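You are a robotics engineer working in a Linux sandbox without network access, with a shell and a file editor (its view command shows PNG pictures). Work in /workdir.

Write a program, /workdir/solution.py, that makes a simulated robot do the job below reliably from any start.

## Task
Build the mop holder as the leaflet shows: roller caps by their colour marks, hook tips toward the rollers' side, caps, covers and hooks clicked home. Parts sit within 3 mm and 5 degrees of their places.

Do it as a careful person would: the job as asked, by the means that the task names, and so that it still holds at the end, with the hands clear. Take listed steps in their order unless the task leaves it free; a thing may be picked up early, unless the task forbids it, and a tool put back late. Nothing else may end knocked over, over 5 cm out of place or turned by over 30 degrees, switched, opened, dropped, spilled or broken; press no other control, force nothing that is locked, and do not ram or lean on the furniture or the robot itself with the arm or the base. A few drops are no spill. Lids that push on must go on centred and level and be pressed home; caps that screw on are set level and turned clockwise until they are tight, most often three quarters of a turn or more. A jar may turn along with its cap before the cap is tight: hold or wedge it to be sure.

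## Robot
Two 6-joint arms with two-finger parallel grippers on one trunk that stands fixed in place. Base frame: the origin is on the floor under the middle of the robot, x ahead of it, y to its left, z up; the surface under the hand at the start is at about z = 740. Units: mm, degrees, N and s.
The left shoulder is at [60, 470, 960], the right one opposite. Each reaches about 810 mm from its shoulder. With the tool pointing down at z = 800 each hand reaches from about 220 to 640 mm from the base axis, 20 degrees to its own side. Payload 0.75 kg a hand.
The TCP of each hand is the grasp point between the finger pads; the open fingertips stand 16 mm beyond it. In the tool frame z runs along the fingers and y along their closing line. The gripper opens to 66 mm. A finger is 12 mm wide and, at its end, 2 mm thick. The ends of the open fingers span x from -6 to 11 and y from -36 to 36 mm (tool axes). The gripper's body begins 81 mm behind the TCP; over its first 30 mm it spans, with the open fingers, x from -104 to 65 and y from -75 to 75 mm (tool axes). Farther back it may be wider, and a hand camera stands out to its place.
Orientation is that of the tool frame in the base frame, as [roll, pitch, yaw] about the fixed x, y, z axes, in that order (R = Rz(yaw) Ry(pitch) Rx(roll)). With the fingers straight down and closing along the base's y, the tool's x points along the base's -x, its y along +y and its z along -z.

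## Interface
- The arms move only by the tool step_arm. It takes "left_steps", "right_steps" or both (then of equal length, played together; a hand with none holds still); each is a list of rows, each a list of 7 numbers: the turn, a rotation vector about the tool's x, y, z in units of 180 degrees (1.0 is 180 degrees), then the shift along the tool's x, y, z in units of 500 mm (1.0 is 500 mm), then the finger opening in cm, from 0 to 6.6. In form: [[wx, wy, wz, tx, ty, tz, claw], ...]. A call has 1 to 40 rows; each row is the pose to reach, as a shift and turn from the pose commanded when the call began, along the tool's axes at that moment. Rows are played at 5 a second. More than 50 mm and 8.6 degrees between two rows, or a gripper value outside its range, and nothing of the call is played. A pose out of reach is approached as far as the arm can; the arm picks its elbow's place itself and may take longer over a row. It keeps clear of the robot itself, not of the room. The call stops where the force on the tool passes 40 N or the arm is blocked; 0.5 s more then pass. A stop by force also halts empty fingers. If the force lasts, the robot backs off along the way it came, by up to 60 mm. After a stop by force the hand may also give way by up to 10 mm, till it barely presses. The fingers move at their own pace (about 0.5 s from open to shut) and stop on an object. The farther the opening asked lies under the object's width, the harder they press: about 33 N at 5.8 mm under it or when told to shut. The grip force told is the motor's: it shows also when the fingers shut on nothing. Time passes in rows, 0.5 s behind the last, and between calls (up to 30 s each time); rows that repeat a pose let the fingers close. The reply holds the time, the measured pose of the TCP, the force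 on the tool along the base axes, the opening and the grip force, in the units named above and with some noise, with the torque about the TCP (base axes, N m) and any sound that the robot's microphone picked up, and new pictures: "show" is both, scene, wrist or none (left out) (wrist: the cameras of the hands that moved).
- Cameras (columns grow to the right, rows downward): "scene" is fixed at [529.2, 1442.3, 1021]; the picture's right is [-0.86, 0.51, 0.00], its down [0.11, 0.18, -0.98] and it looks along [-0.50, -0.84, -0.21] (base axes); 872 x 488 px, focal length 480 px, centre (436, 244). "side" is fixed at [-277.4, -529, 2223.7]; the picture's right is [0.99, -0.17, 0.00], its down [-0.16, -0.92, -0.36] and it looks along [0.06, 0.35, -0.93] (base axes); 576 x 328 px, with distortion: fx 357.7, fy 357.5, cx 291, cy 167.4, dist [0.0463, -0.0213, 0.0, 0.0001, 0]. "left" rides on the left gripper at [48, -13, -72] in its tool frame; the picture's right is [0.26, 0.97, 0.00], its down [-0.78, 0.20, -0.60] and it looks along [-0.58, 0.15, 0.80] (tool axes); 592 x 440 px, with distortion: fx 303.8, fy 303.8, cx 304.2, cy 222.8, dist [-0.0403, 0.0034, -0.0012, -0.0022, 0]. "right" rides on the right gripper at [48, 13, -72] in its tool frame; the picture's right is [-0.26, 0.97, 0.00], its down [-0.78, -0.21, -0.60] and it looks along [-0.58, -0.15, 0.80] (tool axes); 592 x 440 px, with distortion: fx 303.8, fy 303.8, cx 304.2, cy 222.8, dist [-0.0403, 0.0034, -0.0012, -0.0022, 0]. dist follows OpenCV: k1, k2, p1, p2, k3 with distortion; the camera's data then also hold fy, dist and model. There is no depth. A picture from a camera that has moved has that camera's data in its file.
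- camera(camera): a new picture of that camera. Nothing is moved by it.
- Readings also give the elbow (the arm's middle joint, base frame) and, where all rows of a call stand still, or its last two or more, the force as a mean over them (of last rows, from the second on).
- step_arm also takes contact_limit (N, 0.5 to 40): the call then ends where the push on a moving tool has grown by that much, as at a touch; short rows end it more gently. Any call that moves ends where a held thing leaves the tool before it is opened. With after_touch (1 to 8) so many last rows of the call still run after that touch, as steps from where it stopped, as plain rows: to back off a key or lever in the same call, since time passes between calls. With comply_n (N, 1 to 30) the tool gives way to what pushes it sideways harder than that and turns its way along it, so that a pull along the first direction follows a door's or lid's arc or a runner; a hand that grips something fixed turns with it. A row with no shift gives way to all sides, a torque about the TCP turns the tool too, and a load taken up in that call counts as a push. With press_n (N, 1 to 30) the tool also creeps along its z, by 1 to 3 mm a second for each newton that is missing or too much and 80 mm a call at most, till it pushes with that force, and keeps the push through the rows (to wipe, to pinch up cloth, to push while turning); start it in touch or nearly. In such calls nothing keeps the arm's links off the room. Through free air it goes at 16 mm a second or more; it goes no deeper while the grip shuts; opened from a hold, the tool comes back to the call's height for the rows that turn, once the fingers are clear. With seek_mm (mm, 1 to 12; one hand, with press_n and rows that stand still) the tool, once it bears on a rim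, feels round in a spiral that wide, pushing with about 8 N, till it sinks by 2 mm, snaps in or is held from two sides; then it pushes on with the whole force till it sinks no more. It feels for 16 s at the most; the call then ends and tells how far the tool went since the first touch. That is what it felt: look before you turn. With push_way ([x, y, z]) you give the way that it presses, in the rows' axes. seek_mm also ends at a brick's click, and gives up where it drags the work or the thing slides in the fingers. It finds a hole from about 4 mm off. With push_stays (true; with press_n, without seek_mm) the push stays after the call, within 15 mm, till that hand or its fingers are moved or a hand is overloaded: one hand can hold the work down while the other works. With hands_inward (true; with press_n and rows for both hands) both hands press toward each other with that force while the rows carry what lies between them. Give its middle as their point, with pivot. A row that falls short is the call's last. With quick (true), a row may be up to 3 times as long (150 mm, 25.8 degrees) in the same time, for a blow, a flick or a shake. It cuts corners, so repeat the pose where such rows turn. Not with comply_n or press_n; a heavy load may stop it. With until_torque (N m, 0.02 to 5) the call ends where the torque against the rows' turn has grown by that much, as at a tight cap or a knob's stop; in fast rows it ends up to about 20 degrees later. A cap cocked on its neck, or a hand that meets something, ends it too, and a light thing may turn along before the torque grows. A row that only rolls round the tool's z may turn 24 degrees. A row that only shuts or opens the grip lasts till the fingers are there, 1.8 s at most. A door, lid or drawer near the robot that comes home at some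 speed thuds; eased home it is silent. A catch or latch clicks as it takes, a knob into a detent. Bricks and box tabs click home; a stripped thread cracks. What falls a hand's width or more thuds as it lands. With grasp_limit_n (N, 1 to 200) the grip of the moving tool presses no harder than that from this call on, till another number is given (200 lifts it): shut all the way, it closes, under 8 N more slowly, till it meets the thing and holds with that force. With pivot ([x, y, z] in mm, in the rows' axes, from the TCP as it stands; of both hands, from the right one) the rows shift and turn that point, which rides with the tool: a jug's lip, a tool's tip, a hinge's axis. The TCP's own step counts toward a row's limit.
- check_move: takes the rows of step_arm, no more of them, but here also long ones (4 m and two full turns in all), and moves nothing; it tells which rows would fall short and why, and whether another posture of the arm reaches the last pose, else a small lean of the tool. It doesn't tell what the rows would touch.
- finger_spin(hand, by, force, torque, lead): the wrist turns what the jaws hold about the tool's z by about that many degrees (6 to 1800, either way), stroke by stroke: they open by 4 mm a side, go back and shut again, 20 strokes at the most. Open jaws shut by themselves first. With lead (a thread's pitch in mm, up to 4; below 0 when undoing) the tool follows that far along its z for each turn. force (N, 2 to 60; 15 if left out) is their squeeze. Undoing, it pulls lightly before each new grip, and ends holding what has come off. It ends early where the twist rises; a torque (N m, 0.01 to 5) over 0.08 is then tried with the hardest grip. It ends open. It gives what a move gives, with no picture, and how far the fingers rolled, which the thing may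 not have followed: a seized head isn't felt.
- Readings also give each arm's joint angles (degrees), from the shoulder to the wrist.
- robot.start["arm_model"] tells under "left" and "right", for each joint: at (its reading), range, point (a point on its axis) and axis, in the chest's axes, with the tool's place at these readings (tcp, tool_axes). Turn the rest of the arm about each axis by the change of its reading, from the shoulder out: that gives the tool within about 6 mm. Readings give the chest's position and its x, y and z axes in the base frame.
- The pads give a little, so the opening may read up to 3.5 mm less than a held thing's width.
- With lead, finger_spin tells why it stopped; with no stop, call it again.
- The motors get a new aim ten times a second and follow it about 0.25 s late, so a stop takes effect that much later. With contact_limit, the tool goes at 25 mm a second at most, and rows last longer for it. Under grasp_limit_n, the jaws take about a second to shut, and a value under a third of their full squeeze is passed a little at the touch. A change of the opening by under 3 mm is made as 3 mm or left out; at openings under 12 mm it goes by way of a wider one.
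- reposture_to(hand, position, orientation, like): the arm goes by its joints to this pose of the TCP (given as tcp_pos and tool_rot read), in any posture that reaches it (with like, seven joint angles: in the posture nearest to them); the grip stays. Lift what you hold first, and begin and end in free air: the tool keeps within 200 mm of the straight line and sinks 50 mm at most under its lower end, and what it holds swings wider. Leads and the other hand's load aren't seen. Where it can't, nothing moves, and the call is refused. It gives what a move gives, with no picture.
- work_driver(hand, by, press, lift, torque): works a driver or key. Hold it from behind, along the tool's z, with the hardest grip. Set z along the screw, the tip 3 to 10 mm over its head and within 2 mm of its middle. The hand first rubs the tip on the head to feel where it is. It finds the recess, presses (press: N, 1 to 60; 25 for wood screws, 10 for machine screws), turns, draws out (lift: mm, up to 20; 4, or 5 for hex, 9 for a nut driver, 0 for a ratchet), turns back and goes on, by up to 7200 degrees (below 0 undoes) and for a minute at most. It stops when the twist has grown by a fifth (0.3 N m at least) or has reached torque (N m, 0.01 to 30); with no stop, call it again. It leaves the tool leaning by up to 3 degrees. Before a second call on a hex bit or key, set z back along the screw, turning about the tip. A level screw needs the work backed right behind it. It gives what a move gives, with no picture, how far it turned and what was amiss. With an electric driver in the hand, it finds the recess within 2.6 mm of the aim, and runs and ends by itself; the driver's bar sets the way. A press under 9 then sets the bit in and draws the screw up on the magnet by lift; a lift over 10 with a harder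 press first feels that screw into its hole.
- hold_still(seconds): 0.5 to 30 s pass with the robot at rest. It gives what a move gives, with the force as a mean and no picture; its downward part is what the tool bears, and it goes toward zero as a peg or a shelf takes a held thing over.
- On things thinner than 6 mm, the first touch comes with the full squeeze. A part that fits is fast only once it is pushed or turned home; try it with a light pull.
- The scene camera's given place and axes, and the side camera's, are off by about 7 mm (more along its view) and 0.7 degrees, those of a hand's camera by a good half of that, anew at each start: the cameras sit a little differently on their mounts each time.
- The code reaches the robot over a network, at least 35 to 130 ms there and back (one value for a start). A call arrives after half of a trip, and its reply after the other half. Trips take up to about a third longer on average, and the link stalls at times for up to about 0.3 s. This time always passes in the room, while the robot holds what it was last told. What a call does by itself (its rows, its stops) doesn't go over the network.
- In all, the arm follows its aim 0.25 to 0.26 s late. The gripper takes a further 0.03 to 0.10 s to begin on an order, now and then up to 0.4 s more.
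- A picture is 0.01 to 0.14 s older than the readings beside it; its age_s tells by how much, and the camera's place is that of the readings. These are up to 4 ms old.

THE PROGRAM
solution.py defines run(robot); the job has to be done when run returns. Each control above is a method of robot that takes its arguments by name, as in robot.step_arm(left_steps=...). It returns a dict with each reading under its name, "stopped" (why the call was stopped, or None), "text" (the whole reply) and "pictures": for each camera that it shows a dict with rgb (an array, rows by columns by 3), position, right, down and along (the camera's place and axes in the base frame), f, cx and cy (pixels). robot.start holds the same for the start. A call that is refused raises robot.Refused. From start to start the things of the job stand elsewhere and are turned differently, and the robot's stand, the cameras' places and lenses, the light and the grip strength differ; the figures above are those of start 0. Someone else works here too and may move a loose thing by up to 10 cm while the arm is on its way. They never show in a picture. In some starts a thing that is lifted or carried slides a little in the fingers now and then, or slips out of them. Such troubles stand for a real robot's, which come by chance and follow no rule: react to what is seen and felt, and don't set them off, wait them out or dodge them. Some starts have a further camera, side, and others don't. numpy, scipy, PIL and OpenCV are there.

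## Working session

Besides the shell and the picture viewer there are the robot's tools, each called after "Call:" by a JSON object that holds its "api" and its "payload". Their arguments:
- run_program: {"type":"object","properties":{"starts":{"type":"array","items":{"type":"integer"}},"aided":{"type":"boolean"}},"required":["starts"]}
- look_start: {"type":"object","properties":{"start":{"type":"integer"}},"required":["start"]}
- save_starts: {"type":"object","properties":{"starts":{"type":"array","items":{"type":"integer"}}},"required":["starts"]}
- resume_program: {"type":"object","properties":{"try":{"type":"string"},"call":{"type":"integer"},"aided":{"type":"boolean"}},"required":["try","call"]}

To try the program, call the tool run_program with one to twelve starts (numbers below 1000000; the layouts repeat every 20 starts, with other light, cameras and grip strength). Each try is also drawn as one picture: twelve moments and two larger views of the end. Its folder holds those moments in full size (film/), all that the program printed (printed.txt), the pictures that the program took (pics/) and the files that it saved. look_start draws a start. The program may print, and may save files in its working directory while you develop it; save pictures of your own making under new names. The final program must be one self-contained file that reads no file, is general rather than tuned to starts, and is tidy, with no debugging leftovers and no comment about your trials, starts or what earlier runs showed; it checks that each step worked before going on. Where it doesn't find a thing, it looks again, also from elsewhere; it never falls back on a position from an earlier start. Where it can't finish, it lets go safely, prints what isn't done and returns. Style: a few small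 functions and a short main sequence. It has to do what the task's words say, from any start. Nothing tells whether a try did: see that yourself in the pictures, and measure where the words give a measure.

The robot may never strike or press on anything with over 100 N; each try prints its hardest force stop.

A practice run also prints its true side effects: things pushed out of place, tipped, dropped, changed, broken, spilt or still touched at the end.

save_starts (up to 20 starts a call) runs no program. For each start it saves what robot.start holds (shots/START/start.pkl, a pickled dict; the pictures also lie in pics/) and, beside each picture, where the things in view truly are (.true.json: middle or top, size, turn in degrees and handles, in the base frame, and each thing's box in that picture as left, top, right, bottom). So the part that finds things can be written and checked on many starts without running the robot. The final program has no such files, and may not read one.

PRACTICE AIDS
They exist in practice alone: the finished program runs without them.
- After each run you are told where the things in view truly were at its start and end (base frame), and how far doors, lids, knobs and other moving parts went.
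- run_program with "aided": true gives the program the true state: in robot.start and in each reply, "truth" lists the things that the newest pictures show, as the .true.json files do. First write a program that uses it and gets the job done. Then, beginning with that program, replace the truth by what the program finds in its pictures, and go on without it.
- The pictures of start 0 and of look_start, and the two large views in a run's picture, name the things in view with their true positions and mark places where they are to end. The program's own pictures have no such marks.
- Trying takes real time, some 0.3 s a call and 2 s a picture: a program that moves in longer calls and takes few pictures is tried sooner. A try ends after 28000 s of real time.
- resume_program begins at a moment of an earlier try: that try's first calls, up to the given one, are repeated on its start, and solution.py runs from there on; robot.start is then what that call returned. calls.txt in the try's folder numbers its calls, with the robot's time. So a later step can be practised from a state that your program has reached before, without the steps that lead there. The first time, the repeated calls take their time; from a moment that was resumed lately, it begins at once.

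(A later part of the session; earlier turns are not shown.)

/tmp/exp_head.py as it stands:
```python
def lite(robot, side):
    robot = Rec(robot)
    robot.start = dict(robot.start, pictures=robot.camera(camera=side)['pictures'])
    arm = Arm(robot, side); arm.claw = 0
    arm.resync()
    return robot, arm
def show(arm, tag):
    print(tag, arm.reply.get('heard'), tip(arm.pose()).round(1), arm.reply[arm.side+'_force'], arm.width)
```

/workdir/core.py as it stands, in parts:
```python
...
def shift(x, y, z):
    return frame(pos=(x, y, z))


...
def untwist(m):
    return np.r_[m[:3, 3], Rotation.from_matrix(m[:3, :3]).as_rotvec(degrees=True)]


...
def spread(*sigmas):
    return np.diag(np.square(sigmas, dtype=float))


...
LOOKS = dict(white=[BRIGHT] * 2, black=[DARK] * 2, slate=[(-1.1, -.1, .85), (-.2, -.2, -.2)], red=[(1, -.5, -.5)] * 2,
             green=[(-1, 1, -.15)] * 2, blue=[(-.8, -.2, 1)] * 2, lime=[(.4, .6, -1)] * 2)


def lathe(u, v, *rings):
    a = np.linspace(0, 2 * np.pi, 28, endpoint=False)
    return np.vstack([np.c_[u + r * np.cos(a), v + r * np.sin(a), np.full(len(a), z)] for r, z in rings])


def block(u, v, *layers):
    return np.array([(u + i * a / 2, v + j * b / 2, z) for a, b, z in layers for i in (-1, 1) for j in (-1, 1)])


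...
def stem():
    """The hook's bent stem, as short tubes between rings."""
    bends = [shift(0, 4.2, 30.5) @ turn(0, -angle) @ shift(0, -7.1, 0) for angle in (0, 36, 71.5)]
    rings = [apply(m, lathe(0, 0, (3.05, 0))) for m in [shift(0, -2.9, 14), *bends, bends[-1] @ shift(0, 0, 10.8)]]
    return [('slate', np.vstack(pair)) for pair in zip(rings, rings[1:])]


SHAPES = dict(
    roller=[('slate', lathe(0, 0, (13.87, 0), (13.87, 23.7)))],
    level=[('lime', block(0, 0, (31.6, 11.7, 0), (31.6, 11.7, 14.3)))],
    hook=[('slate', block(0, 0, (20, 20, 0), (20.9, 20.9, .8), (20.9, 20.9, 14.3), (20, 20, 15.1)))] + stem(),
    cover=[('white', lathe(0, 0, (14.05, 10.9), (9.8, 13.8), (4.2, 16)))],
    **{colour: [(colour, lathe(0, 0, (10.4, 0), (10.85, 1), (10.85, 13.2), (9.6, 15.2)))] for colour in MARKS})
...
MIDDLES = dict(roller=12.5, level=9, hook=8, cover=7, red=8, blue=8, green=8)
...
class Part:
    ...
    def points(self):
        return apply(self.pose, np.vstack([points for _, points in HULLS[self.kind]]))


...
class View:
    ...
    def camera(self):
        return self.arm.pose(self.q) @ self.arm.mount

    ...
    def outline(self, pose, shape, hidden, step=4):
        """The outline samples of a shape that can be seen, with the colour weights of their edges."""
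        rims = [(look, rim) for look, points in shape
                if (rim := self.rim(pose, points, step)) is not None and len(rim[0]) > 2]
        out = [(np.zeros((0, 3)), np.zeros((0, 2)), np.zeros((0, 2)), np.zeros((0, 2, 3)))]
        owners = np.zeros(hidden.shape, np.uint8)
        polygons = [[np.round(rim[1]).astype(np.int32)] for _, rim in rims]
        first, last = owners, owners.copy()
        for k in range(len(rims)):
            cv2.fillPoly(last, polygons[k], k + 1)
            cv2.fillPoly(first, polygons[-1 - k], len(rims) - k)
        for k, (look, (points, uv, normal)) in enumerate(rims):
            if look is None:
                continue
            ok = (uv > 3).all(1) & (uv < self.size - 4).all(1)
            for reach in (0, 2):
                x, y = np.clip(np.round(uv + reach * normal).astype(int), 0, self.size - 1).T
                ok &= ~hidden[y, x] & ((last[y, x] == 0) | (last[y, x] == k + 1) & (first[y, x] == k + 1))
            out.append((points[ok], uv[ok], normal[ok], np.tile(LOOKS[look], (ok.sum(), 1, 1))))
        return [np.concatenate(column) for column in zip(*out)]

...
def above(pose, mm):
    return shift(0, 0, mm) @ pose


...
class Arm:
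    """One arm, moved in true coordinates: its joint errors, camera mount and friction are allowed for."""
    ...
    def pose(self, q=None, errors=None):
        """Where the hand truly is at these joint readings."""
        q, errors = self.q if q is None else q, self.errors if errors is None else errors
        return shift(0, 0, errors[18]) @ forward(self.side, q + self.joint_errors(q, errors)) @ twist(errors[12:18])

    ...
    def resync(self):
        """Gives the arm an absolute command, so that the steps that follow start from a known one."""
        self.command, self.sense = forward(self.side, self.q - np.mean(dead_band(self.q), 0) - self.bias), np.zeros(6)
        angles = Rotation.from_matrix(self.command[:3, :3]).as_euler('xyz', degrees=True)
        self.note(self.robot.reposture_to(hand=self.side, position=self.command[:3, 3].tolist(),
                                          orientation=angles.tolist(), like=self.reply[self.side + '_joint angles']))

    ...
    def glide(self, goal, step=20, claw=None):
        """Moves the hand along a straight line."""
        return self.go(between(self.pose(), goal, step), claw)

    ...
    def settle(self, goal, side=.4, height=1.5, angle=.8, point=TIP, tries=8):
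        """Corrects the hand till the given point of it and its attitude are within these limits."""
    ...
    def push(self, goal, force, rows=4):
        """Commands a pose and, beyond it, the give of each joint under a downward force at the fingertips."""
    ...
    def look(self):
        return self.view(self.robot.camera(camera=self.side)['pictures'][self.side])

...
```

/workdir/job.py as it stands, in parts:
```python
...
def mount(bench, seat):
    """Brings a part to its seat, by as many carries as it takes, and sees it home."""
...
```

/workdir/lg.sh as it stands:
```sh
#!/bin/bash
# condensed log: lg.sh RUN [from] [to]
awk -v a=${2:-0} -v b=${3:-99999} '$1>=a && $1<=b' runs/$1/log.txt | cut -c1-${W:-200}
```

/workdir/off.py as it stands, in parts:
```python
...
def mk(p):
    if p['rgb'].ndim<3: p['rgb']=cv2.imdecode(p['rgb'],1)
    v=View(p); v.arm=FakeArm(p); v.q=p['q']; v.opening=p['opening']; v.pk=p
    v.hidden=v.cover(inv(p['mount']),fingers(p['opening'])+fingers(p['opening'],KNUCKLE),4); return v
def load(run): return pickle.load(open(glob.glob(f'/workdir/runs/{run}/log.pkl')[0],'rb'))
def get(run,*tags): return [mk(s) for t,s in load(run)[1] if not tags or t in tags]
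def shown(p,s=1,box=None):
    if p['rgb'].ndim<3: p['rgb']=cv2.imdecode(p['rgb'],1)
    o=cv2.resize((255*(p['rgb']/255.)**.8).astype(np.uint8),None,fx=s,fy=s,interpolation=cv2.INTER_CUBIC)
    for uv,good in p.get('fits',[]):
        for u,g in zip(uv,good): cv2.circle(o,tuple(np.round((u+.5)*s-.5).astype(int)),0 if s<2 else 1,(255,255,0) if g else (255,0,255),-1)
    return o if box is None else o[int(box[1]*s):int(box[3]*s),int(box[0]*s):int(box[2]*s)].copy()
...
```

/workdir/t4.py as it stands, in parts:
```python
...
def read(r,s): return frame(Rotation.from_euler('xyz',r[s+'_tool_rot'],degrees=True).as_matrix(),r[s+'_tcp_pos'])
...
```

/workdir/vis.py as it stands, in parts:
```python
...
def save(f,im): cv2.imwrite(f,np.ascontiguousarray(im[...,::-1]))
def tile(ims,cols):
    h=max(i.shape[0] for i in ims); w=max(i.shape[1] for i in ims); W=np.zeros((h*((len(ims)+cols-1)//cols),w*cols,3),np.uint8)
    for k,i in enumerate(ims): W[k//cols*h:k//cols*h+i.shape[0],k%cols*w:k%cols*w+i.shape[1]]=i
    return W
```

Call:
{"api": "resume_program", "payload": {"try": "019_start2", "call": 853, "aided": true}}

```text
start 2: the program ran to its end; ended at 1189 s after 10 calls; force stops 0; side effects: rack hook is still touched; picture: runs/025_start2/film.png
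truly, at the start (base frame, mm): mop holder plate middle [475.0, -92.0, 763.0], turned -78.0 degrees; rubber roller middle [316.0, 311.0, 756.0], turned -2.0 degrees; rubber roller middle [339.0, 267.0, 756.0], turned 96.0 degrees; rubber roller middle [323.0, 199.0, 756.0], turned 37.0 degrees; rubber roller middle [393.0, 323.0, 756.0], turned 96.0 degrees; rubber roller middle [398.0, 273.0, 756.0], turned 96.0 degrees; rubber roller middle [404.0, 224.0, 756.0], turned 96.0 degrees; spirit level middle [535.0, -502.0, 751.0], turned -94.0 degrees; red roller cap middle [550.0, 323.0, 752.0], turned -148.0 degrees; red roller cap middle [472.0, 332.0, 752.0], turned 96.0 degrees; blue roller cap middle [543.0, 239.0, 752.0], turned 96.0 degrees; blue roller cap middle [441.0, 243.0, 752.0], turned -2.0 degrees; green roller cap middle [580.0, 277.0, 752.0], turned 97.0 degrees; green roller cap middle [478.0, 282.0, 752.0], turned 96.0 degrees; cloth hook middle [340.0, -396.0, 755.0], turned 21.0 degrees; cloth hook middle [350.0, -453.0, 755.0], turned -149.0 degrees
truly, at the end (base frame, mm): mop holder plate middle [377.0, -51.0, 763.0], turned -90.0 degrees; rubber roller middle [389.0, -141.0, 764.0], turned -77.0 degrees; rubber roller middle [389.0, -26.0, 764.0], turned -9.0 degrees; rubber roller middle [389.0, 89.0, 764.0], turned 92.0 degrees; rubber roller middle [389.0, 39.0, 764.0], turned 81.0 degrees; spirit level middle [402.0, -108.0, 759.0], turned -90.0 degrees; red roller cap middle [389.0, 39.0, 784.0], turned -180.0 degrees; red roller cap middle [389.0, 89.0, 784.0], turned 66.0 degrees; blue roller cap middle [389.0, -26.0, 784.0], turned 51.0 degrees; blue roller cap middle [389.0, -76.0, 784.0], turned -77.0 degrees; green roller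 cap middle [389.0, -191.0, 784.0], turned 36.0 degrees; green roller cap middle [389.0, -141.0, 784.0], turned 36.0 degrees; cloth hook middle [350.0, 122.0, 774.0], turned -90.0 degrees; cloth hook middle [348.0, -451.0, 755.0], turned -170.0 degrees; cloth hook middle [350.0, 7.0, 774.0], turned -90.0 degrees; cloth hook middle [350.0, -108.0, 774.0], turned -91.0 degrees
down None [ 341.3 -106.2  760.2] [-2.0, -3.7, 1.9] 29.7
grip None [ 342.2 -105.1  759.9] [-1.6, -2.1, 1.5] 21.4
push 10 snap [ 341.3 -105.9  758.7] [2.8, 4.3, 14.3] 21.4
clock: 1188.7
left_tcp_pos: [328.8, 397.7, 921.3]
left_tool_rot: [-176.9, -0.1, -175.3]
left_force: [0.3, -0.5, 0.1]
left_wrist_torque: [-0.02, 0.0, -0.02]
left_gripper_width: 66.1
left_finger_force: 0.1
left_joint angles: [12.9, -8.9, 0.0, 127.8, 3.4, 60.4, 15.9]
left_elbow: [71.9, 466.9, 1266.1]
right_tcp_pos: [343.5, -106.7, 775.9]
right_tool_rot: [178.1, 4.6, 173.6]
right_force: [2.8, 4.3, 14.3]
right_wrist_torque: [0.11, 0.03, -0.01]
right_gripper_width: 21.4
right_finger_force: 33.1
right_joint angles: [53.3, 35.0, 0.0, 96.1, -4.2, 45.1, 62.4]
right_elbow: [192.1, -292.9, 1172.0]
right joints allow a turn about the tool's z of: [110.0, -230.0]
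chest position: [-0.1, -0.0, 959.9]
chest axes: [[1.0, 0.0, 0.0001], [0.0, 1.0, -0.0001], [-0.0001, 0.0001, 1.0]]
heard: snap
```

```bash
cd /workdir && cat core.py /tmp/exp_head.py > solution.py; cat >> solution.py <<'E'
def run(robot):
    robot = Rec(robot)
    robot.start = dict(robot.start, pictures=robot.camera(camera='right')['pictures'])
    arm = Arm(robot, 'right'); arm.claw = 13
    arm.resync()
    p = arm.pose() @ shift(-10,0,0)
    arm.glide(above(arm.pose(), 5), 2); 
    arm.glide(above(p, 5), 2); arm.settle(above(p, 4), .5, 1, 2, tries=4); arm.look()
    arm.glide(above(p, 0), 2); show(arm,'down')
    for f in (6,10,16,20,23,26,28,30):
        ok=arm.push(p, f); show(arm, 'push %d'%f)
        if arm.clicks or not ok: break
E
```

```text
(no output)
```

Call:
{"api": "resume_program", "payload": {"try": "019_start2", "call": 853, "aided": true}}

```text
start 2: the program ran to its end; ended at 1191 s after 11 calls; force stops 0; side effects: rack hook is still touched; picture: runs/026_start2/film.png
truly, at the start (base frame, mm): mop holder plate middle [475.0, -92.0, 763.0], turned -78.0 degrees; rubber roller middle [316.0, 311.0, 756.0], turned -2.0 degrees; rubber roller middle [339.0, 267.0, 756.0], turned 96.0 degrees; rubber roller middle [323.0, 199.0, 756.0], turned 37.0 degrees; rubber roller middle [393.0, 323.0, 756.0], turned 96.0 degrees; rubber roller middle [398.0, 273.0, 756.0], turned 96.0 degrees; rubber roller middle [404.0, 224.0, 756.0], turned 96.0 degrees; spirit level middle [535.0, -502.0, 751.0], turned -94.0 degrees; red roller cap middle [550.0, 323.0, 752.0], turned -148.0 degrees; red roller cap middle [472.0, 332.0, 752.0], turned 96.0 degrees; blue roller cap middle [543.0, 239.0, 752.0], turned 96.0 degrees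; blue roller cap middle [441.0, 243.0, 752.0], turned -2.0 degrees; green roller cap middle [580.0, 277.0, 752.0], turned 97.0 degrees; green roller cap middle [478.0, 282.0, 752.0], turned 96.0 degrees; cloth hook middle [340.0, -396.0, 755.0], turned 21.0 degrees; cloth hook middle [350.0, -453.0, 755.0], turned -149.0 degrees
truly, at the end (base frame, mm): mop holder plate middle [377.0, -51.0, 763.0], turned -90.0 degrees; rubber roller middle [389.0, -191.0, 764.0], turned 22.0 degrees; rubber roller middle [389.0, -27.0, 764.0], turned -9.0 degrees; rubber roller middle [388.0, 89.0, 764.0], turned 92.0 degrees; rubber roller middle [389.0, 39.0, 764.0], turned 81.0 degrees; spirit level middle [401.0, -109.0, 759.0], turned -90.0 degrees; red roller cap middle [389.0, 39.0, 784.0], turned -179.0 degrees; red roller cap middle [389.0, 89.0, 784.0], turned 66.0 degrees; blue roller cap middle [389.0, -26.0, 784.0], turned 51.0 degrees; blue roller cap middle [389.0, -76.0, 784.0], turned -77.0 degrees; green roller cap middle [389.0, -191.0, 784.0], turned 36.0 degrees; green roller cap middle [389.0, -141.0, 784.0], turned 36.0 degrees; cloth hook middle [350.0, 121.0, 774.0], turned -90.0 degrees; cloth hook middle [348.0, -451.0, 755.0], turned -170.0 degrees; cloth hook middle [350.0, 6.0, 774.0], turned -90.0 degrees; cloth hook middle [350.0, -109.0, 774.0], turned -89.0 degrees
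down None [ 350.5 -105.   771. ] [-3.1, -2.7, 1.2] 12.8
push 6 None [ 350.  -105.8  768.3] [1.7, 3.6, 12.9] 12.8
push 10 snap [ 350.3 -106.1  767.8] [3.3, 5.8, 17.1] 12.4
```

```bash
cd /workdir && cp /tmp/solution_019.py solution.py; ./lg.sh 019_start1 1184 1400 | grep -v "lower\| plate " | cut -c1-170 | head -70; echo; ./lg.sh 019_start0 0 400 | grep -v " plate " | cut -c1-190 | head -90
```

```text
1187 cover [-205.   12.] right cost 20.7 from [ 543.2 -306.5  743.8] to [292.   0. 740.]  lean 4.9 5.0 yaw 15.0 60.0
1189    sees co(519,-321)94/91
1189    not there
1189 cover [-205.   12.] right cost 20.6 from [ 520.  -321.7  745.1] to [292.   0. 740.]  lean 5.0 5.0 yaw 15.0 60.0
1191    sees co(490,-261)96/98 co(491,-342)95/94
1191    not there
1191 cover [-205.   12.] right cost 20.6 from [ 491.6 -342.4  744.6] to [292.   0. 740.]  lean 5.0 5.0 yaw 15.0 60.0
1193    sees co(491,-342)99/89 co(489,-261)94/73?
1199    pick [ 0.  -0.4  0. ] width 26.5 moved [-0.4  0.2 -0.3]
1202    in hand 1 49 0.83 [ 0.5  0.   0.9 -0.   2.8  0. ]
1206    down 11.6
1210    sees co(299,9)64/87
1210 cover [-205.   12.] left cost 0.3 from [299.9   9.9 740.4] to [397.  239.6 752. ] FINAL lean 5.0 5.0 yaw -60.0 -27.3
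1214    sees 
1214    not there
1214 cover [-205.   12.] right cost 21.9 from [ 490.5 -261.4  743.8] to [292.   0. 740.]  lean 4.9 5.0 yaw 60.0 60.0
1218    sees co(489,-260)99/97
1223    pick [ 0.1 -0.7 -0.7] width 26.5 moved [-0.6  0.4  0.7]
1226    in hand 1 47 0.80 [1.1 0.1 1.2 0.  3.  0. ]
1226    in hand 5 53 0.90 [ 0.8 -0.1  2.2  0.   4.  -0. ]
1230    down 12.8
1232    heard thud
1234    sees co(299,10)68/87
1234 cover [-205.   12.] left cost 0.3 from [299.8  10.  740.5] to [397.  239.6 752. ] FINAL lean -0.0 0.0 yaw -60.0 -27.3
1238    sees co(299,10)72/89
1243    pick [-0.   0.1 -1. ] width 26.5 moved [-0.5  0.2  0.3]
1246    in hand 1 56 0.98 [-0.8  0.1  0.2 -0.1  1.3 -0. ]
1259       push 6 [-0.2  0.1 -0.3] [4.6, -3.2, 11.2]
1260       push 11 [-0.3  0.2 -0.6] [3.5, -3.1, 17.4]
1261    heard snap
1261       push 16 [-0.3  0.3 -1.6] [4.8, -2.7, 17.3]
1267    RESULT cover ok
1267 no move for cover
1270    sees 
1272    sees 
1274    sees 
1276    sees 
1276 no move for cover
1278    sees st(382,-195)0/0?
1280    sees 
1282    sees 
1284    sees 
1284 no move for cover
1286    sees 
1288    sees st(408,42)0/0? st(379,-179)0/0?
1290    sees 
1292    sees 
1294    sees 
1296    sees 
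1298    sees 
1300    sees 
1300 no move for cover
1302    sees st(381,-167)0/0? st(380,-188)0/0?
1304    sees st(387,-192)0/0? st(380,-167)0/0?
1306    sees 
1308    sees 
1310    sees 
1312    sees 
1314    sees 
1316    sees 
1316 no move for cover

   0 left mount 0.97 [ 50.5 -11.7 -70.6]
   1 right mount 0.99 [ 46.2  12.4 -61.8]
  30 left tray [396.5 276.5] 0.0
  39 right tray [ 398. -423.] 0.0
  44 left holds 9.4
  49 right holds 9.5
  75    sees ro(286,326)92/90 ro(286,226)97/96 ro(331,277)87/90 ro(346,226)99/93 ro(361,343)81/71? ro(286,275)93/93 bl(490,178)71/85 bl(395,214)96/88 gr(518,271)84/82 gr(425,276)99/92
  77    sees re(426,326)95/97 re(486,326)99/98 bl(491,178)99/98 bl(396,214)99/93 gr(426,276)92/94 gr(519,271)99/92 st(368,337)0/0?
  79    sees ro(361,344)73/67? re(485,326)99/99 re(426,326)99/99 bl(396,215)99/92 gr(519,272)92/94 gr(426,277)99/95
  81    sees ro(286,326)99/94 ro(286,226)99/94 ro(286,276)99/97 ro(330,277)99/92 ro(360,344)87/95 re(426,327)91/97 re(485,327)99/97 bl(490,179)83/79 bl(395,214)99/61? gr(519,272)96/88 gr(425
  83    sees ho_(303,-423)96/96 ho(364,-382)86/96 ho_(363,-410)88/95 ho_(322,-373)81/93 co(454,-432)92/89 co(462,-369)94/90
  85    sees le(444,-525)99/90 co(455,-431)91/96 co(462,-369)93/96 st(364,-385)0/0?
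  87    sees le(444,-525)99/93 co(455,-431)92/96
  89    sees ho_(363,-409)77/94 ho_(303,-422)88/96 le(444,-525)99/95 co(454,-431)92/91 co(462,-369)90/95 st(365,-391)0/0?
  89 level [57.5 24. ] right cost 1.3 from [ 444.8 -525.6  739.9] to [ 357.5 -131.3  752. ] FINAL lean -5.0 -5.0 yaw -2.6 90.7
  91    sees le(446,-566)99/94 co(455,-430)92/97
  91    not there
  91 level [57.5 24. ] right cost 1.3 from [ 446.8 -566.8  740.2] to [ 357.5 -131.3  752. ] FINAL lean -5.0 -5.0 yaw -7.3 90.7
  93    sees le(449,-622)99/79?
  93    not there
  93 level [57.5 24. ] right cost 1.5 from [ 449.3 -622.6  739.9] to [ 357.5 -131.3  752. ] FINAL lean -5.0 -5.0 yaw -8.5 90.7
  95    sees 
  95    not there
  95 no move for level
  97    sees ro(286,276)97/96 ro(286,327)92/92 ro(287,226)99/97 ro(331,278)97/90 ro(346,227)97/90 bl(491,179)89/88 bl(396,215)96/88 gr(519,273)81/86 gr(426,277)96/91 st(356,344)0/0? st(365,3
  99    sees re(426,326)99/97 re(485,326)99/98 bl(491,178)99/98 bl(397,214)99/94 gr(426,275)89/93 gr(520,272)82/92 st(368,337)0/0?
 101    sees ro(361,344)73/70? re(486,326)99/98 re(426,326)99/99 bl(397,215)99/92 gr(519,272)96/95 gr(426,276)96/97
 103    sees ro(286,226)94/92 ro(286,276)94/96 ro(286,326)99/93 ro(331,278)95/93 ro(360,344)90/95 re(425,327)99/98 re(484,327)89/95 bl(490,179)81/77 bl(395,215)99/61? gr(518,273)79/85 gr(425
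 103 no move for level
 106    sees ho_(303,-423)88/96 ho(363,-382)84/96 ho_(363,-410)81/96 ho_(322,-373)81/93 co(454,-432)89/90 co(461,-370)94/91 st(435,-617)0/0?
 108    sees le(448,-624)99/87 co(455,-431)93/97 co(462,-369)95/97
 108 level [57.5 24. ] right cost 31.0 from [ 448.6 -624.   740.1] to [ 357.5 -131.3  752. ] FINAL lean -5.0 -5.0 yaw -8.6 90.7
 110    sees 
 110    not there
 110 no move for level
 112    sees ro(286,325)85/89 ro(286,275)99/95 ro(330,277)94/91 ro(346,226)99/92 ro(360,343)73/65? ro(286,226)94/97 bl(490,178)84/87 bl(395,214)99/90 gr(519,272)99/83 gr(425,276)99/92
 114    sees ho(364,341)64/77? re(426,326)97/97 re(486,326)99/97 bl(491,178)99/97 bl(396,214)99/92 gr(426,276)94/95 gr(519,271)92/89
 116    sees ro(360,343)76/64? re(486,326)99/98 re(426,326)99/99 bl(397,214)99/92 gr(519,272)99/96 gr(426,276)99/96
 118    sees ro(286,276)99/97 ro(286,226)95/94 ro(286,326)99/94 ro(331,277)99/92 ro(361,344)83/95 re(425,327)94/98 re(485,327)96/95 bl(490,179)70/77 gr(518,272)84/88 gr(425,277)99/94
 118 no move for level
 121    sees ho_(303,-423)93/96 ho(364,-382)85/96 ho_(363,-410)88/95 ho_(322,-373)82/93 co(454,-431)85/90 co(462,-369)96/90 st(436,-617)0/0?
 123    sees le(449,-624)99/88 co(455,-431)91/96 co(462,-369)93/96 st(365,-385)0/0?
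 123 level [57.5 24. ] right cost 1.5 from [ 449.  -624.3  740.2] to [ 357.5 -131.3  752. ] FINAL lean -5.0 -5.0 yaw -9.0 90.7
 125    sees 
 125    not there
 125 no move for level
 127    sees ro(286,276)96/95 ro(286,326)83/90 ro(286,226)99/96 ro(331,277)97/90 ro(346,226)97/93 ro(361,343)72/68? bl(489,179)69/85 bl(395,215)99/88 gr(518,272)93/85 gr(425,277)99/92
 129    sees re(426,326)97/96 re(486,326)96/98 bl(491,178)99/98 bl(396,214)99/94 gr(426,275)94/93 gr(519,271)99/92 st(367,336)0/0?
 131    sees ro(361,343)74/65? re(485,326)99/98 re(426,326)99/99 bl(397,214)99/93 gr(520,272)99/95 gr(426,276)99/97
 133    sees ro(286,226)97/93 ro(286,276)96/96 ro(286,326)99/93 ro(331,277)97/92 ro(360,344)85/94 re(426,327)99/97 re(485,327)96/96 bl(490,179)78/78 bl(396,214)99/62? gr(518,272)77/85 gr(426
 133 no move for level
 136    sees ho_(303,-423)90/96 ho(363,-382)88/97 ho_(363,-410)83/95 ho_(322,-373)87/96 co(454,-431)89/90 co(462,-369)94/90 st(436,-617)0/0?
 138    sees le(449,-624)99/88 co(455,-432)93/97 co(462,-369)97/96
 138 level [57.5 24. ] right cost 33.5 from [ 449.1 -624.4  740.2] to [ 357.5 -131.3  752. ] FINAL lean -10.0 -10.0 yaw -8.7 90.7
 140    sees 
 140    not there
 140 no move for level
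 142    sees ro(286,276)99/95 ro(286,326)83/89 ro(286,226)99/96 ro(331,277)97/92 ro(346,226)97/94 bl(490,178)81/87 bl(396,214)94/87 gr(519,272)94/84 gr(425,276)89/90 st(356,344)0/0? st(366,3
 144    sees ho(364,342)62/79? re(426,326)99/97 re(486,327)99/98 bl(491,178)99/98 bl(396,215)99/93 gr(520,271)89/91 gr(426,276)92/92
 146    sees ro(360,343)73/67? re(486,326)99/98 re(426,326)99/99 bl(396,214)99/94 gr(519,272)96/94 gr(426,276)99/97
 148    sees ro(286,227)95/93 ro(286,276)99/97 ro(286,326)99/94 ro(331,277)99/94 ro(360,344)85/94 re(425,327)99/98 re(485,327)99/96 bl(490,179)78/76 bl(395,215)99/61? gr(518,272)74/87 gr(425
 148 no move for level
 151    sees ho_(303,-423)91/96 ho(364,-382)87/96 ho_(363,-410)82/96 ho_(322,-373)81/95 co(454,-432)87/90 co(462,-370)96/90 st(435,-617)0/0?
 153    sees le(449,-624)99/88 co(455,-431)93/97 co(462,-369)95/96
 153 level [57.5 24. ] right cost 28.3 from [ 449.  -624.6  739.9] to [ 357.5 -131.3  752. ] FINAL lean -10.0 -10.0 yaw -8.6 90.7
 155    sees 
 155    not there
 155 no move for level
 157    sees ro(286,276)97/95 ro(286,326)97/91 ro(286,226)99/96 ro(331,277)92/92 ro(346,226)97/92 ro(361,343)75/69? bl(490,178)79/89 bl(396,214)96/89 gr(518,272)76/82 gr(425,276)96/90
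 159    sees re(426,326)97/98 re(485,326)99/98 bl(491,178)99/98 bl(396,214)99/92 gr(426,276)99/95 gr(520,272)99/92? st(367,335)0/0?
 161    sees re(426,326)99/99 re(486,326)99/98 bl(397,214)99/92 gr(520,272)99/94 gr(426,276)99/97 st(364,341)0/0?
 163    sees ro(286,226)97/94 ro(286,276)97/96 ro(286,326)99/94 ro(331,277)99/93 ro(361,344)85/95 re(426,327)99/96 re(485,327)99/95 bl(490,179)83/77 bl(396,215)99/59? gr(518,273)82/86 gr(425
 163 no move for level
 166    sees ho_(303,-423)89/96 ho(363,-382)78/91 ho_(363,-410)89/89 ho_(322,-373)84/94 co(454,-431)89/89 co(461,-369)87/90 st(436,-617)0/0?
 168    sees le(449,-624)99/88 co(455,-431)97/96 co(462,-369)97/96
 168 level [57.5 24. ] right cost 1.5 from [ 449.1 -624.   740.1] to [ 357.5 -131.3  752. ] FINAL lean -10.0 -10.0 yaw -8.3 90.7
 170    sees 
 170    not there
 170 no move for level
 172    sees ro(286,276)97/94 ro(286,326)90/91 ro(286,226)99/96 ro(331,277)99/90 ro(346,226)99/94 ro(361,343)75/65? bl(490,179)76/88 bl(396,215)94/88 gr(519,272)93/83 gr(425,277)99/92
 174    sees re(426,326)99/97 re(485,326)99/98 bl(491,178)99/98 bl(396,214)99/91 gr(519,272)99/93 gr(426,276)93/95 st(368,336)0/0?
 176    sees ro(360,344)76/64? re(486,327)99/98 re(426,326)99/99 bl(397,215)99/92 gr(519,272)99/95 gr(426,277)99/96
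 178    sees ro(286,226)94/93 ro(286,276)97/95 ro(286,326)97/93 ro(331,277)92/92 ro(361,344)81/94 re(425,327)99/98 re(486,327)79/91 bl(490,179)78/77 bl(395,214)99/55? gr(519,272)96/85 gr(426
 178 no move for level
 181    sees ho_(303,-423)91/96 ho(364,-382)77/93 ho_(363,-411)86/90 ho_(322,-373)83/95 co(454,-432)85/90 co(462,-370)94/91 st(436,-617)0/0?
 183    sees le(448,-624)99/87 co(455,-431)93/96 co(462,-369)97/96 st(365,-383)0/0?
 183 level [57.5 24. ] right cost 1.5 from [ 448.5 -624.2  739.9] to [ 357.5 -131.3  752. ] FINAL lean -10.0 -10.0 yaw -7.8 90.7
 185    sees 
 185    not there
 185 no move for level
```

```bash
cd /workdir && ./lg.sh 019_start11 718 1100 | grep -v "lower\| plate \|push" | cut -c1-170 | head -60; echo; for r in runs/019_start*; do grep -H "in hand 5" $r/log.txt | cut -c1-100; done | head -60
```

```text
 718    RESULT hook ok
 718 hook [ 57.5 -28. ] right cost 157.2 from [ 350.2 -498.1  751.2] to [ 400.  -341.   754.5]  lean -10.0 -10.0 yaw -28.6 151.4
 722    sees ho_(343,-494)78/96
 726    pick [ 0.9  0.2 -0.4] width 21.3 moved [-0.1 -0.3  0.1]
 729    in hand 1 113 0.86 [ 0.6 -0.2 -0.1 -0.1  1.2  0.2]
 736    down 0.9
 740    sees ho_(407,-345)91/96 co(464,-344)97/81?
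 740 hook [ 57.5 -28. ] right cost 42.6 from [ 400.3 -341.3  755.4] to [ 400.  -341.   747.1]  lean 41.9 -30.0 yaw 152.2 150.0
 742    sees co(463,-343)64/87? st(419,-353)0/0?
 742    not there
 742 hook [ 57.5 -28. ] left cost 164.7 from [259.2  20.6 750.1] to [430.  330.  754.5]  lean 9.9 9.9 yaw -53.2 -173.2
 744    sees ho_(254,28)83/97
 747    pick [-0.7  0.1  1.1] width 21.3 moved [-0.3  1.3  0.1]
 750    in hand 1 121 0.99 [-0.5 -0.2 -0.6 -0.1 -0.   0.2]
 757    down 1.8
 761    sees ho_(438,330)93/93
 761 hook [ 57.5 -28. ] left cost 47.9 from [430.3 329.3 756.1] to [260.    0.  744.4]  lean -30.0 34.0 yaw 7.1 -120.0
 763    sees ho_(438,329)94/97
 768    pick [-0.   0.3 -0.7] width 21.3 moved [ 0.5 -0.8 -0.5]
 771    in hand 1 111 0.98 [ 0.1 -0.  -0.6 -0.   0.   0. ]
 778    down 0.5
 782    sees ho(261,2)94/67?
 782 hook [ 57.5 -28. ] left cost 43.1 from [260.    0.  744.4] to [260.    0.  744.4]  lean -22.0 -22.0 yaw 60.0 30.0
 785    sees ho(262,1)96/96
 785    not there
 785 hook [ 57.5 -28. ] right cost 10.2 from [262.5   2.  740.3] to [312.1 -68.  752. ] FINAL lean 15.0 15.0 yaw 62.6 -91.4
 790    sees ho(262,0)88/92
 794    pick [-0.5 -0.7  0.2] width 21.3 moved [-0.2 -1.1  0.1]
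 797    in hand 1 97 0.93 [-1.   0.1  0.4 -0.3 -0.6  0.1]
 808    heard snap
 814    RESULT hook ok
 814 no move for hook
 818    sees 
 820    sees 
 822    sees 
 824    sees 
 824 no move for hook
 826    sees ho_(406,-344)99/96 co(462,-344)94/86
 826 hook [172.5 -28. ] right cost 39.3 from [ 399.4 -340.5  755. ] to [ 401.  -341.   747.1]  lean 42.0 -30.0 yaw 152.7 150.0
 828    sees co(463,-342)71/86? st(420,-353)0/0?
 828    not there
 828 no move for hook
 830    sees 
 832    sees 
 834    sees 
 836    sees 
 836 no move for hook
 839    sees ho_(406,-344)97/95 co(462,-344)80/78
 839 hook [172.5 -28. ] right cost 39.2 from [ 399.4 -340.9  754.7] to [ 401.  -341.   747.1]  lean 42.0 -30.0 yaw 152.4 150.0
 841    sees co(463,-342)68/88? st(423,-354)0/0?
 841    not there
 841 no move for hook
 843    sees 
 845    sees 
 847    sees 
 849    sees 
 849 no move for hook
 852    sees ho_(406,-344)97/95 co(463,-344)75/80
 852 hook [172.5 -28. ] right cost 39.3 from [ 399.5 -340.8  754.7] to [ 401.  -341.   747.1]  lean 42.0 -30.0 yaw 152.9 150.0
 854    sees co(463,-342)86/86? st(420,-353)0/0?

runs/019_start1/log.txt: 119    in hand 5 59 0.86 [-0.1  0.1  0.5 -0.  -3.   0. ]
runs/019_start1/log.txt: 154    in hand 5 50 0.75 [-0.2 -0.   0.7  0.  -2.  -0. ]
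runs/019_start1/log.txt: 190    in hand 5 63 0.86 [-0.6  0.1  0.8 -0.  -0.5 -0. ]
runs/019_start1/log.txt: 528    in hand 5 45 1.00 [-1.7  0.2  3.2 -0.   3.7  0. ]
runs/019_start1/log.txt: 663    in hand 5 63 0.76 [ 1.2 -0.3 -1.5 -0.1  0.2  0. ]
runs/019_start1/log.txt: 725    in hand 5 48 0.96 [-2.9 -0.1  0.8 -0.  -4.5  0.1]
runs/019_start1/log.txt: 794    in hand 5 46 0.96 [-3.2 -0.1 -0.  -0.  -5.1 -0. ]
runs/019_start1/log.txt: 863    in hand 5 45 0.96 [-3.7  0.   0.5 -0.  -4.3  0.1]
runs/019_start1/log.txt:1072    in hand 5 45 0.85 [-4.  -0.   7.   0.1 -1.3 -0.1]
runs/019_start1/log.txt:1226    in hand 5 53 0.90 [ 0.8 -0.1  2.2  0.   4.  -0. ]
runs/019_start11/log.txt: 320    in hand 5 53 0.77 [-0.1 -0.2  0.7  0.  -1.3 -0. ]
runs/019_start11/log.txt: 611    in hand 5 47 0.92 [-3.7 -0.2  6.7 -0.   0.6 -0. ]
runs/019_start11/log.txt: 692    in hand 5 65 0.78 [ 0.6 -0.3 -1.5 -0.1  0.6 -0.1]
runs/019_start2/log.txt: 313    in hand 5 56 0.77 [-0.3 -0.3  0.8  0.  -2.6 -0. ]
runs/019_start2/log.txt: 691    in hand 5 65 0.78 [ 0.9 -0.4 -0.9 -0.1  0.1 -0.1]
runs/019_start2/log.txt: 816    in hand 5 41 0.91 [-4.8  0.1  7.9  0.1 -1.5 -0.1]
runs/019_start2/log.txt: 967    in hand 5 42 0.89 [-4.   0.1  7.3  0.  -1.8  0.1]
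runs/019_start3/log.txt: 309    in hand 5 49 0.72 [-0.4  0.2 -0.3 -0.  -7.4  0. ]
runs/019_start7/log.txt: 119    in hand 5 58 0.81 [ 0.4 -0.   0.1 -0.  -1.4  0. ]
runs/019_start7/log.txt: 160    in hand 5 58 0.77 [-0.4  0.  -0.4 -0.  -2.8  0. ]
runs/019_start7/log.txt: 663    in hand 5 46 0.94 [-6.2 -0.   9.  -0.1 -0.1  0.1]
```

```bash
cd /workdir && python3 off.py 019_start1 z 1202 1210 1214 1226 1234 1238 019_start2 1087-1092 019_start11 611
```

```text
(no output)
```

View /workdir/v/a.png

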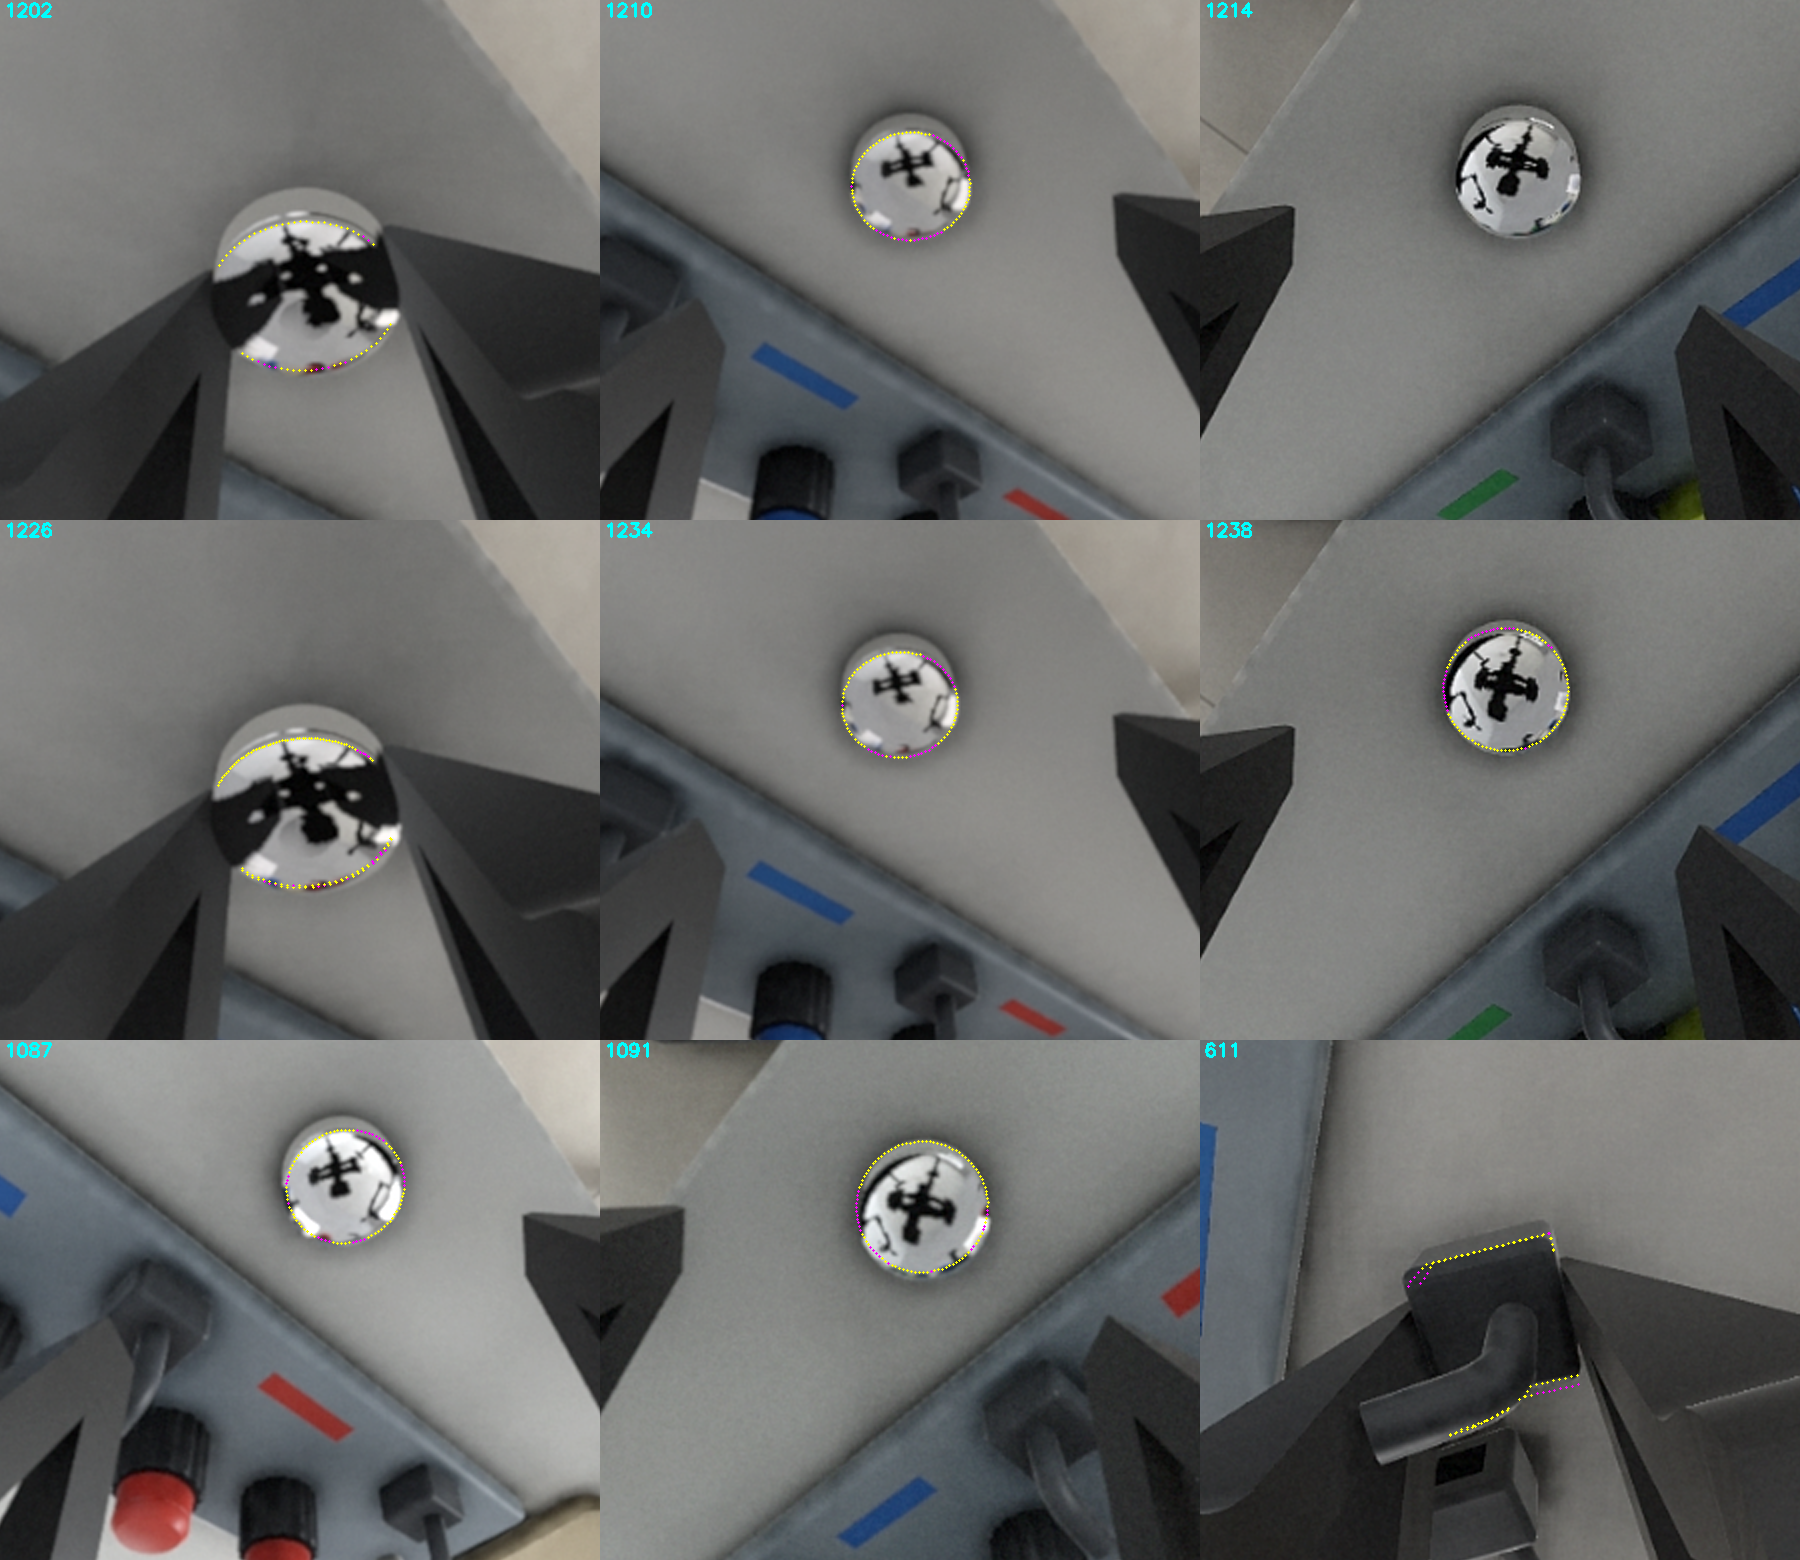

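```bash
cd /workdir && python3 - <<'E'
import re
s=open('core.py').read()
s=s.replace("""             green=[(-1, 1, -.15)] * 2, blue=[(-.8, -.2, 1)] * 2, lime=[(.4, .6, -1)] * 2)
""","""             green=[(-1, 1, -.15)] * 2, blue=[(-.8, -.2, 1)] * 2, lime=[(.4, .6, -1)] * 2)
TOPS = dict(dome=LOOKS['white'], lid=LOOKS['slate'])  # these also show against the solid that they top
""")
s=s.replace("""                ok &= ~hidden[y, x] & ((last[y, x] == 0) | (last[y, x] == k + 1) & (first[y, x] == k + 1))
            out.append((points[ok], uv[ok], normal[ok], np.tile(LOOKS[look], (ok.sum(), 1, 1))))""",
"""                ok &= ~hidden[y, x] & (last[y, x] <= k + 1) & (np.isin(first[y, x], (0, k + 1)) | (look in TOPS))
            out.append((points[ok], uv[ok], normal[ok], np.tile({**LOOKS, **TOPS}[look], (ok.sum(), 1, 1))))""")
s=s.replace("""    hook=[('slate', block(0, 0, (20, 20, 0), (20.9, 20.9, .8), (20.9, 20.9, 14.3), (20, 20, 15.1)))] + stem(),
    cover=[('white', lathe(0, 0, (14.05, 10.9), (9.8, 13.8), (4.2, 16)))],""",
"""    hook=[('slate', block(0, 0, (20, 20, 0), (20.9, 20.9, .8), (20.9, 20.9, 14.3))),
          ('lid', block(0, 0, (20.9, 20.9, 14.3), (20, 20, 15.1)))] + stem(),
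    cover=[('white', lathe(0, 0, (14, 0), (14, 10.9))), ('dome', lathe(0, 0, (14.05, 10.9), (9.8, 13.8), (4.2, 16)))],""")
open('core.py','w').write(s)
E
cat > inhand.py <<'E'
"""python3 inhand.py kind RUN... : refit in-hand pictures"""
import sys
from off import *
kind=sys.argv[1]; ims=[]
for run in sys.argv[2:]:
    lastk=-99
    for k,p in load(run)[1]:
        if p.get('kind')!=kind: continue
        v=mk(p); mount=p['mount']
        held=p['held']
        first = k-lastk>25; lastk=k
        if not first: continue
        if abs((p['cam']@inv(mount)@held)[2,2])<.9: continue
        axes = np.kron(np.eye(2), held[:3, :3])
        axes[:3, 3:] = np.radians(np.cross(held[:3, :3].T, held[:3, :3] @ (0, 0, MIDDLES[kind]))).T
        out=[]
        for sig,reaches in (((1.2,.4,.5,.3,.4,.3),(6,4,3,2)),((5,.4,4,.3,3,.3),(30,22,16,10,6,4,3,2))):
            cov = inv(axes) @ spread(*sig) @ inv(axes).T
            fit=v.fit(inv(mount)@held,SHAPES[kind],cov,reaches,step=3); out.append(fit)
        lean=np.degrees(np.arcsin(-(p['cam']@inv(mount))[2,0]))
        print(run,k,'lean %3.0f'%lean,*['%3d %.2f %s'%(f.hits,f.share,(axes@untwist(inv(held)@mount@f.pose))[[0,2,4]]) for f in out])
        p['fits']=[(out[0].dbg[0],out[0].dbg[4])]
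        o=shown(p,2,(215,100,395,270)); cv2.putText(o,'%s %d'%(run[4:],k),(4,16),0,.5,(0,255,255),1); ims.append(o)
o=tile(ims[:30],6); k=min(1,2000/o.shape[1]); save('v/a.png',cv2.resize(o,None,fx=k,fy=k,interpolation=cv2.INTER_AREA))
E
python3 inhand.py hook 019_start{1,2,3,7,11}
```

```text
019_start1 642 lean  -0  79 0.79 [-0.7  0.5 -0.3]  77 0.77 [-0.8  0.8 -0.2]
019_start1 694 lean  24 109 0.81 [-0.9  0.4 -0.1] 110 0.81 [-0.9  0.3 -1.1]
019_start1 725 lean -10  60 0.71 [-0.   0.3 -0.3]  74 0.84 [  3.8 -13.  -11.8]
019_start1 1051 lean  42 121 0.90 [ 0.1 -0.1  0. ] 120 0.87 [ 1.1 -1.7  2.8]
019_start2 691 lean  -0  71 0.70 [-0.6  0.5 -0.1]  69 0.66 [-1.1  1.9  1.1]
019_start2 726 lean  34 121 0.90 [ 0.3 -0.8 -0.2] 121 0.90 [ 1.3 -2.3  2.3]
019_start2 755 lean  10  89 0.75 [ 0.3  0.3 -0.1]  92 0.76 [ 0.4  0.4 -1. ]
019_start2 795 lean  42 120 0.89 [-0.6 -0.5 -0.1] 121 0.87 [ 0.8 -2.8  3. ]
019_start3 644 lean  42 114 0.93 [ 0.4  0.2 -0. ] 111 0.90 [0.5 0.1 0.1]
019_start3 706 lean  42 103 0.84 [0.4 0.3 0. ] 110 0.89 [ 0.2  0.6 -0.3]
019_start3 762 lean  42 119 0.95 [ 0.8 -0.   0.2] 111 0.90 [ 1.2 -0.8  1.3]
019_start7 663 lean -10  59 0.69 [-0.6  0.3 -0.1]  59 0.81 [-3.9  5.  -7.7]
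019_start11 594 lean  -5  86 0.99 [ 0.7 -0.  -0.2]  79 0.91 [ 0.6 -0.2  1.1]
019_start11 797 lean  15 113 0.91 [-1.   0.4 -0. ]  97 0.79 [-1.9  1.7  1.5]
```

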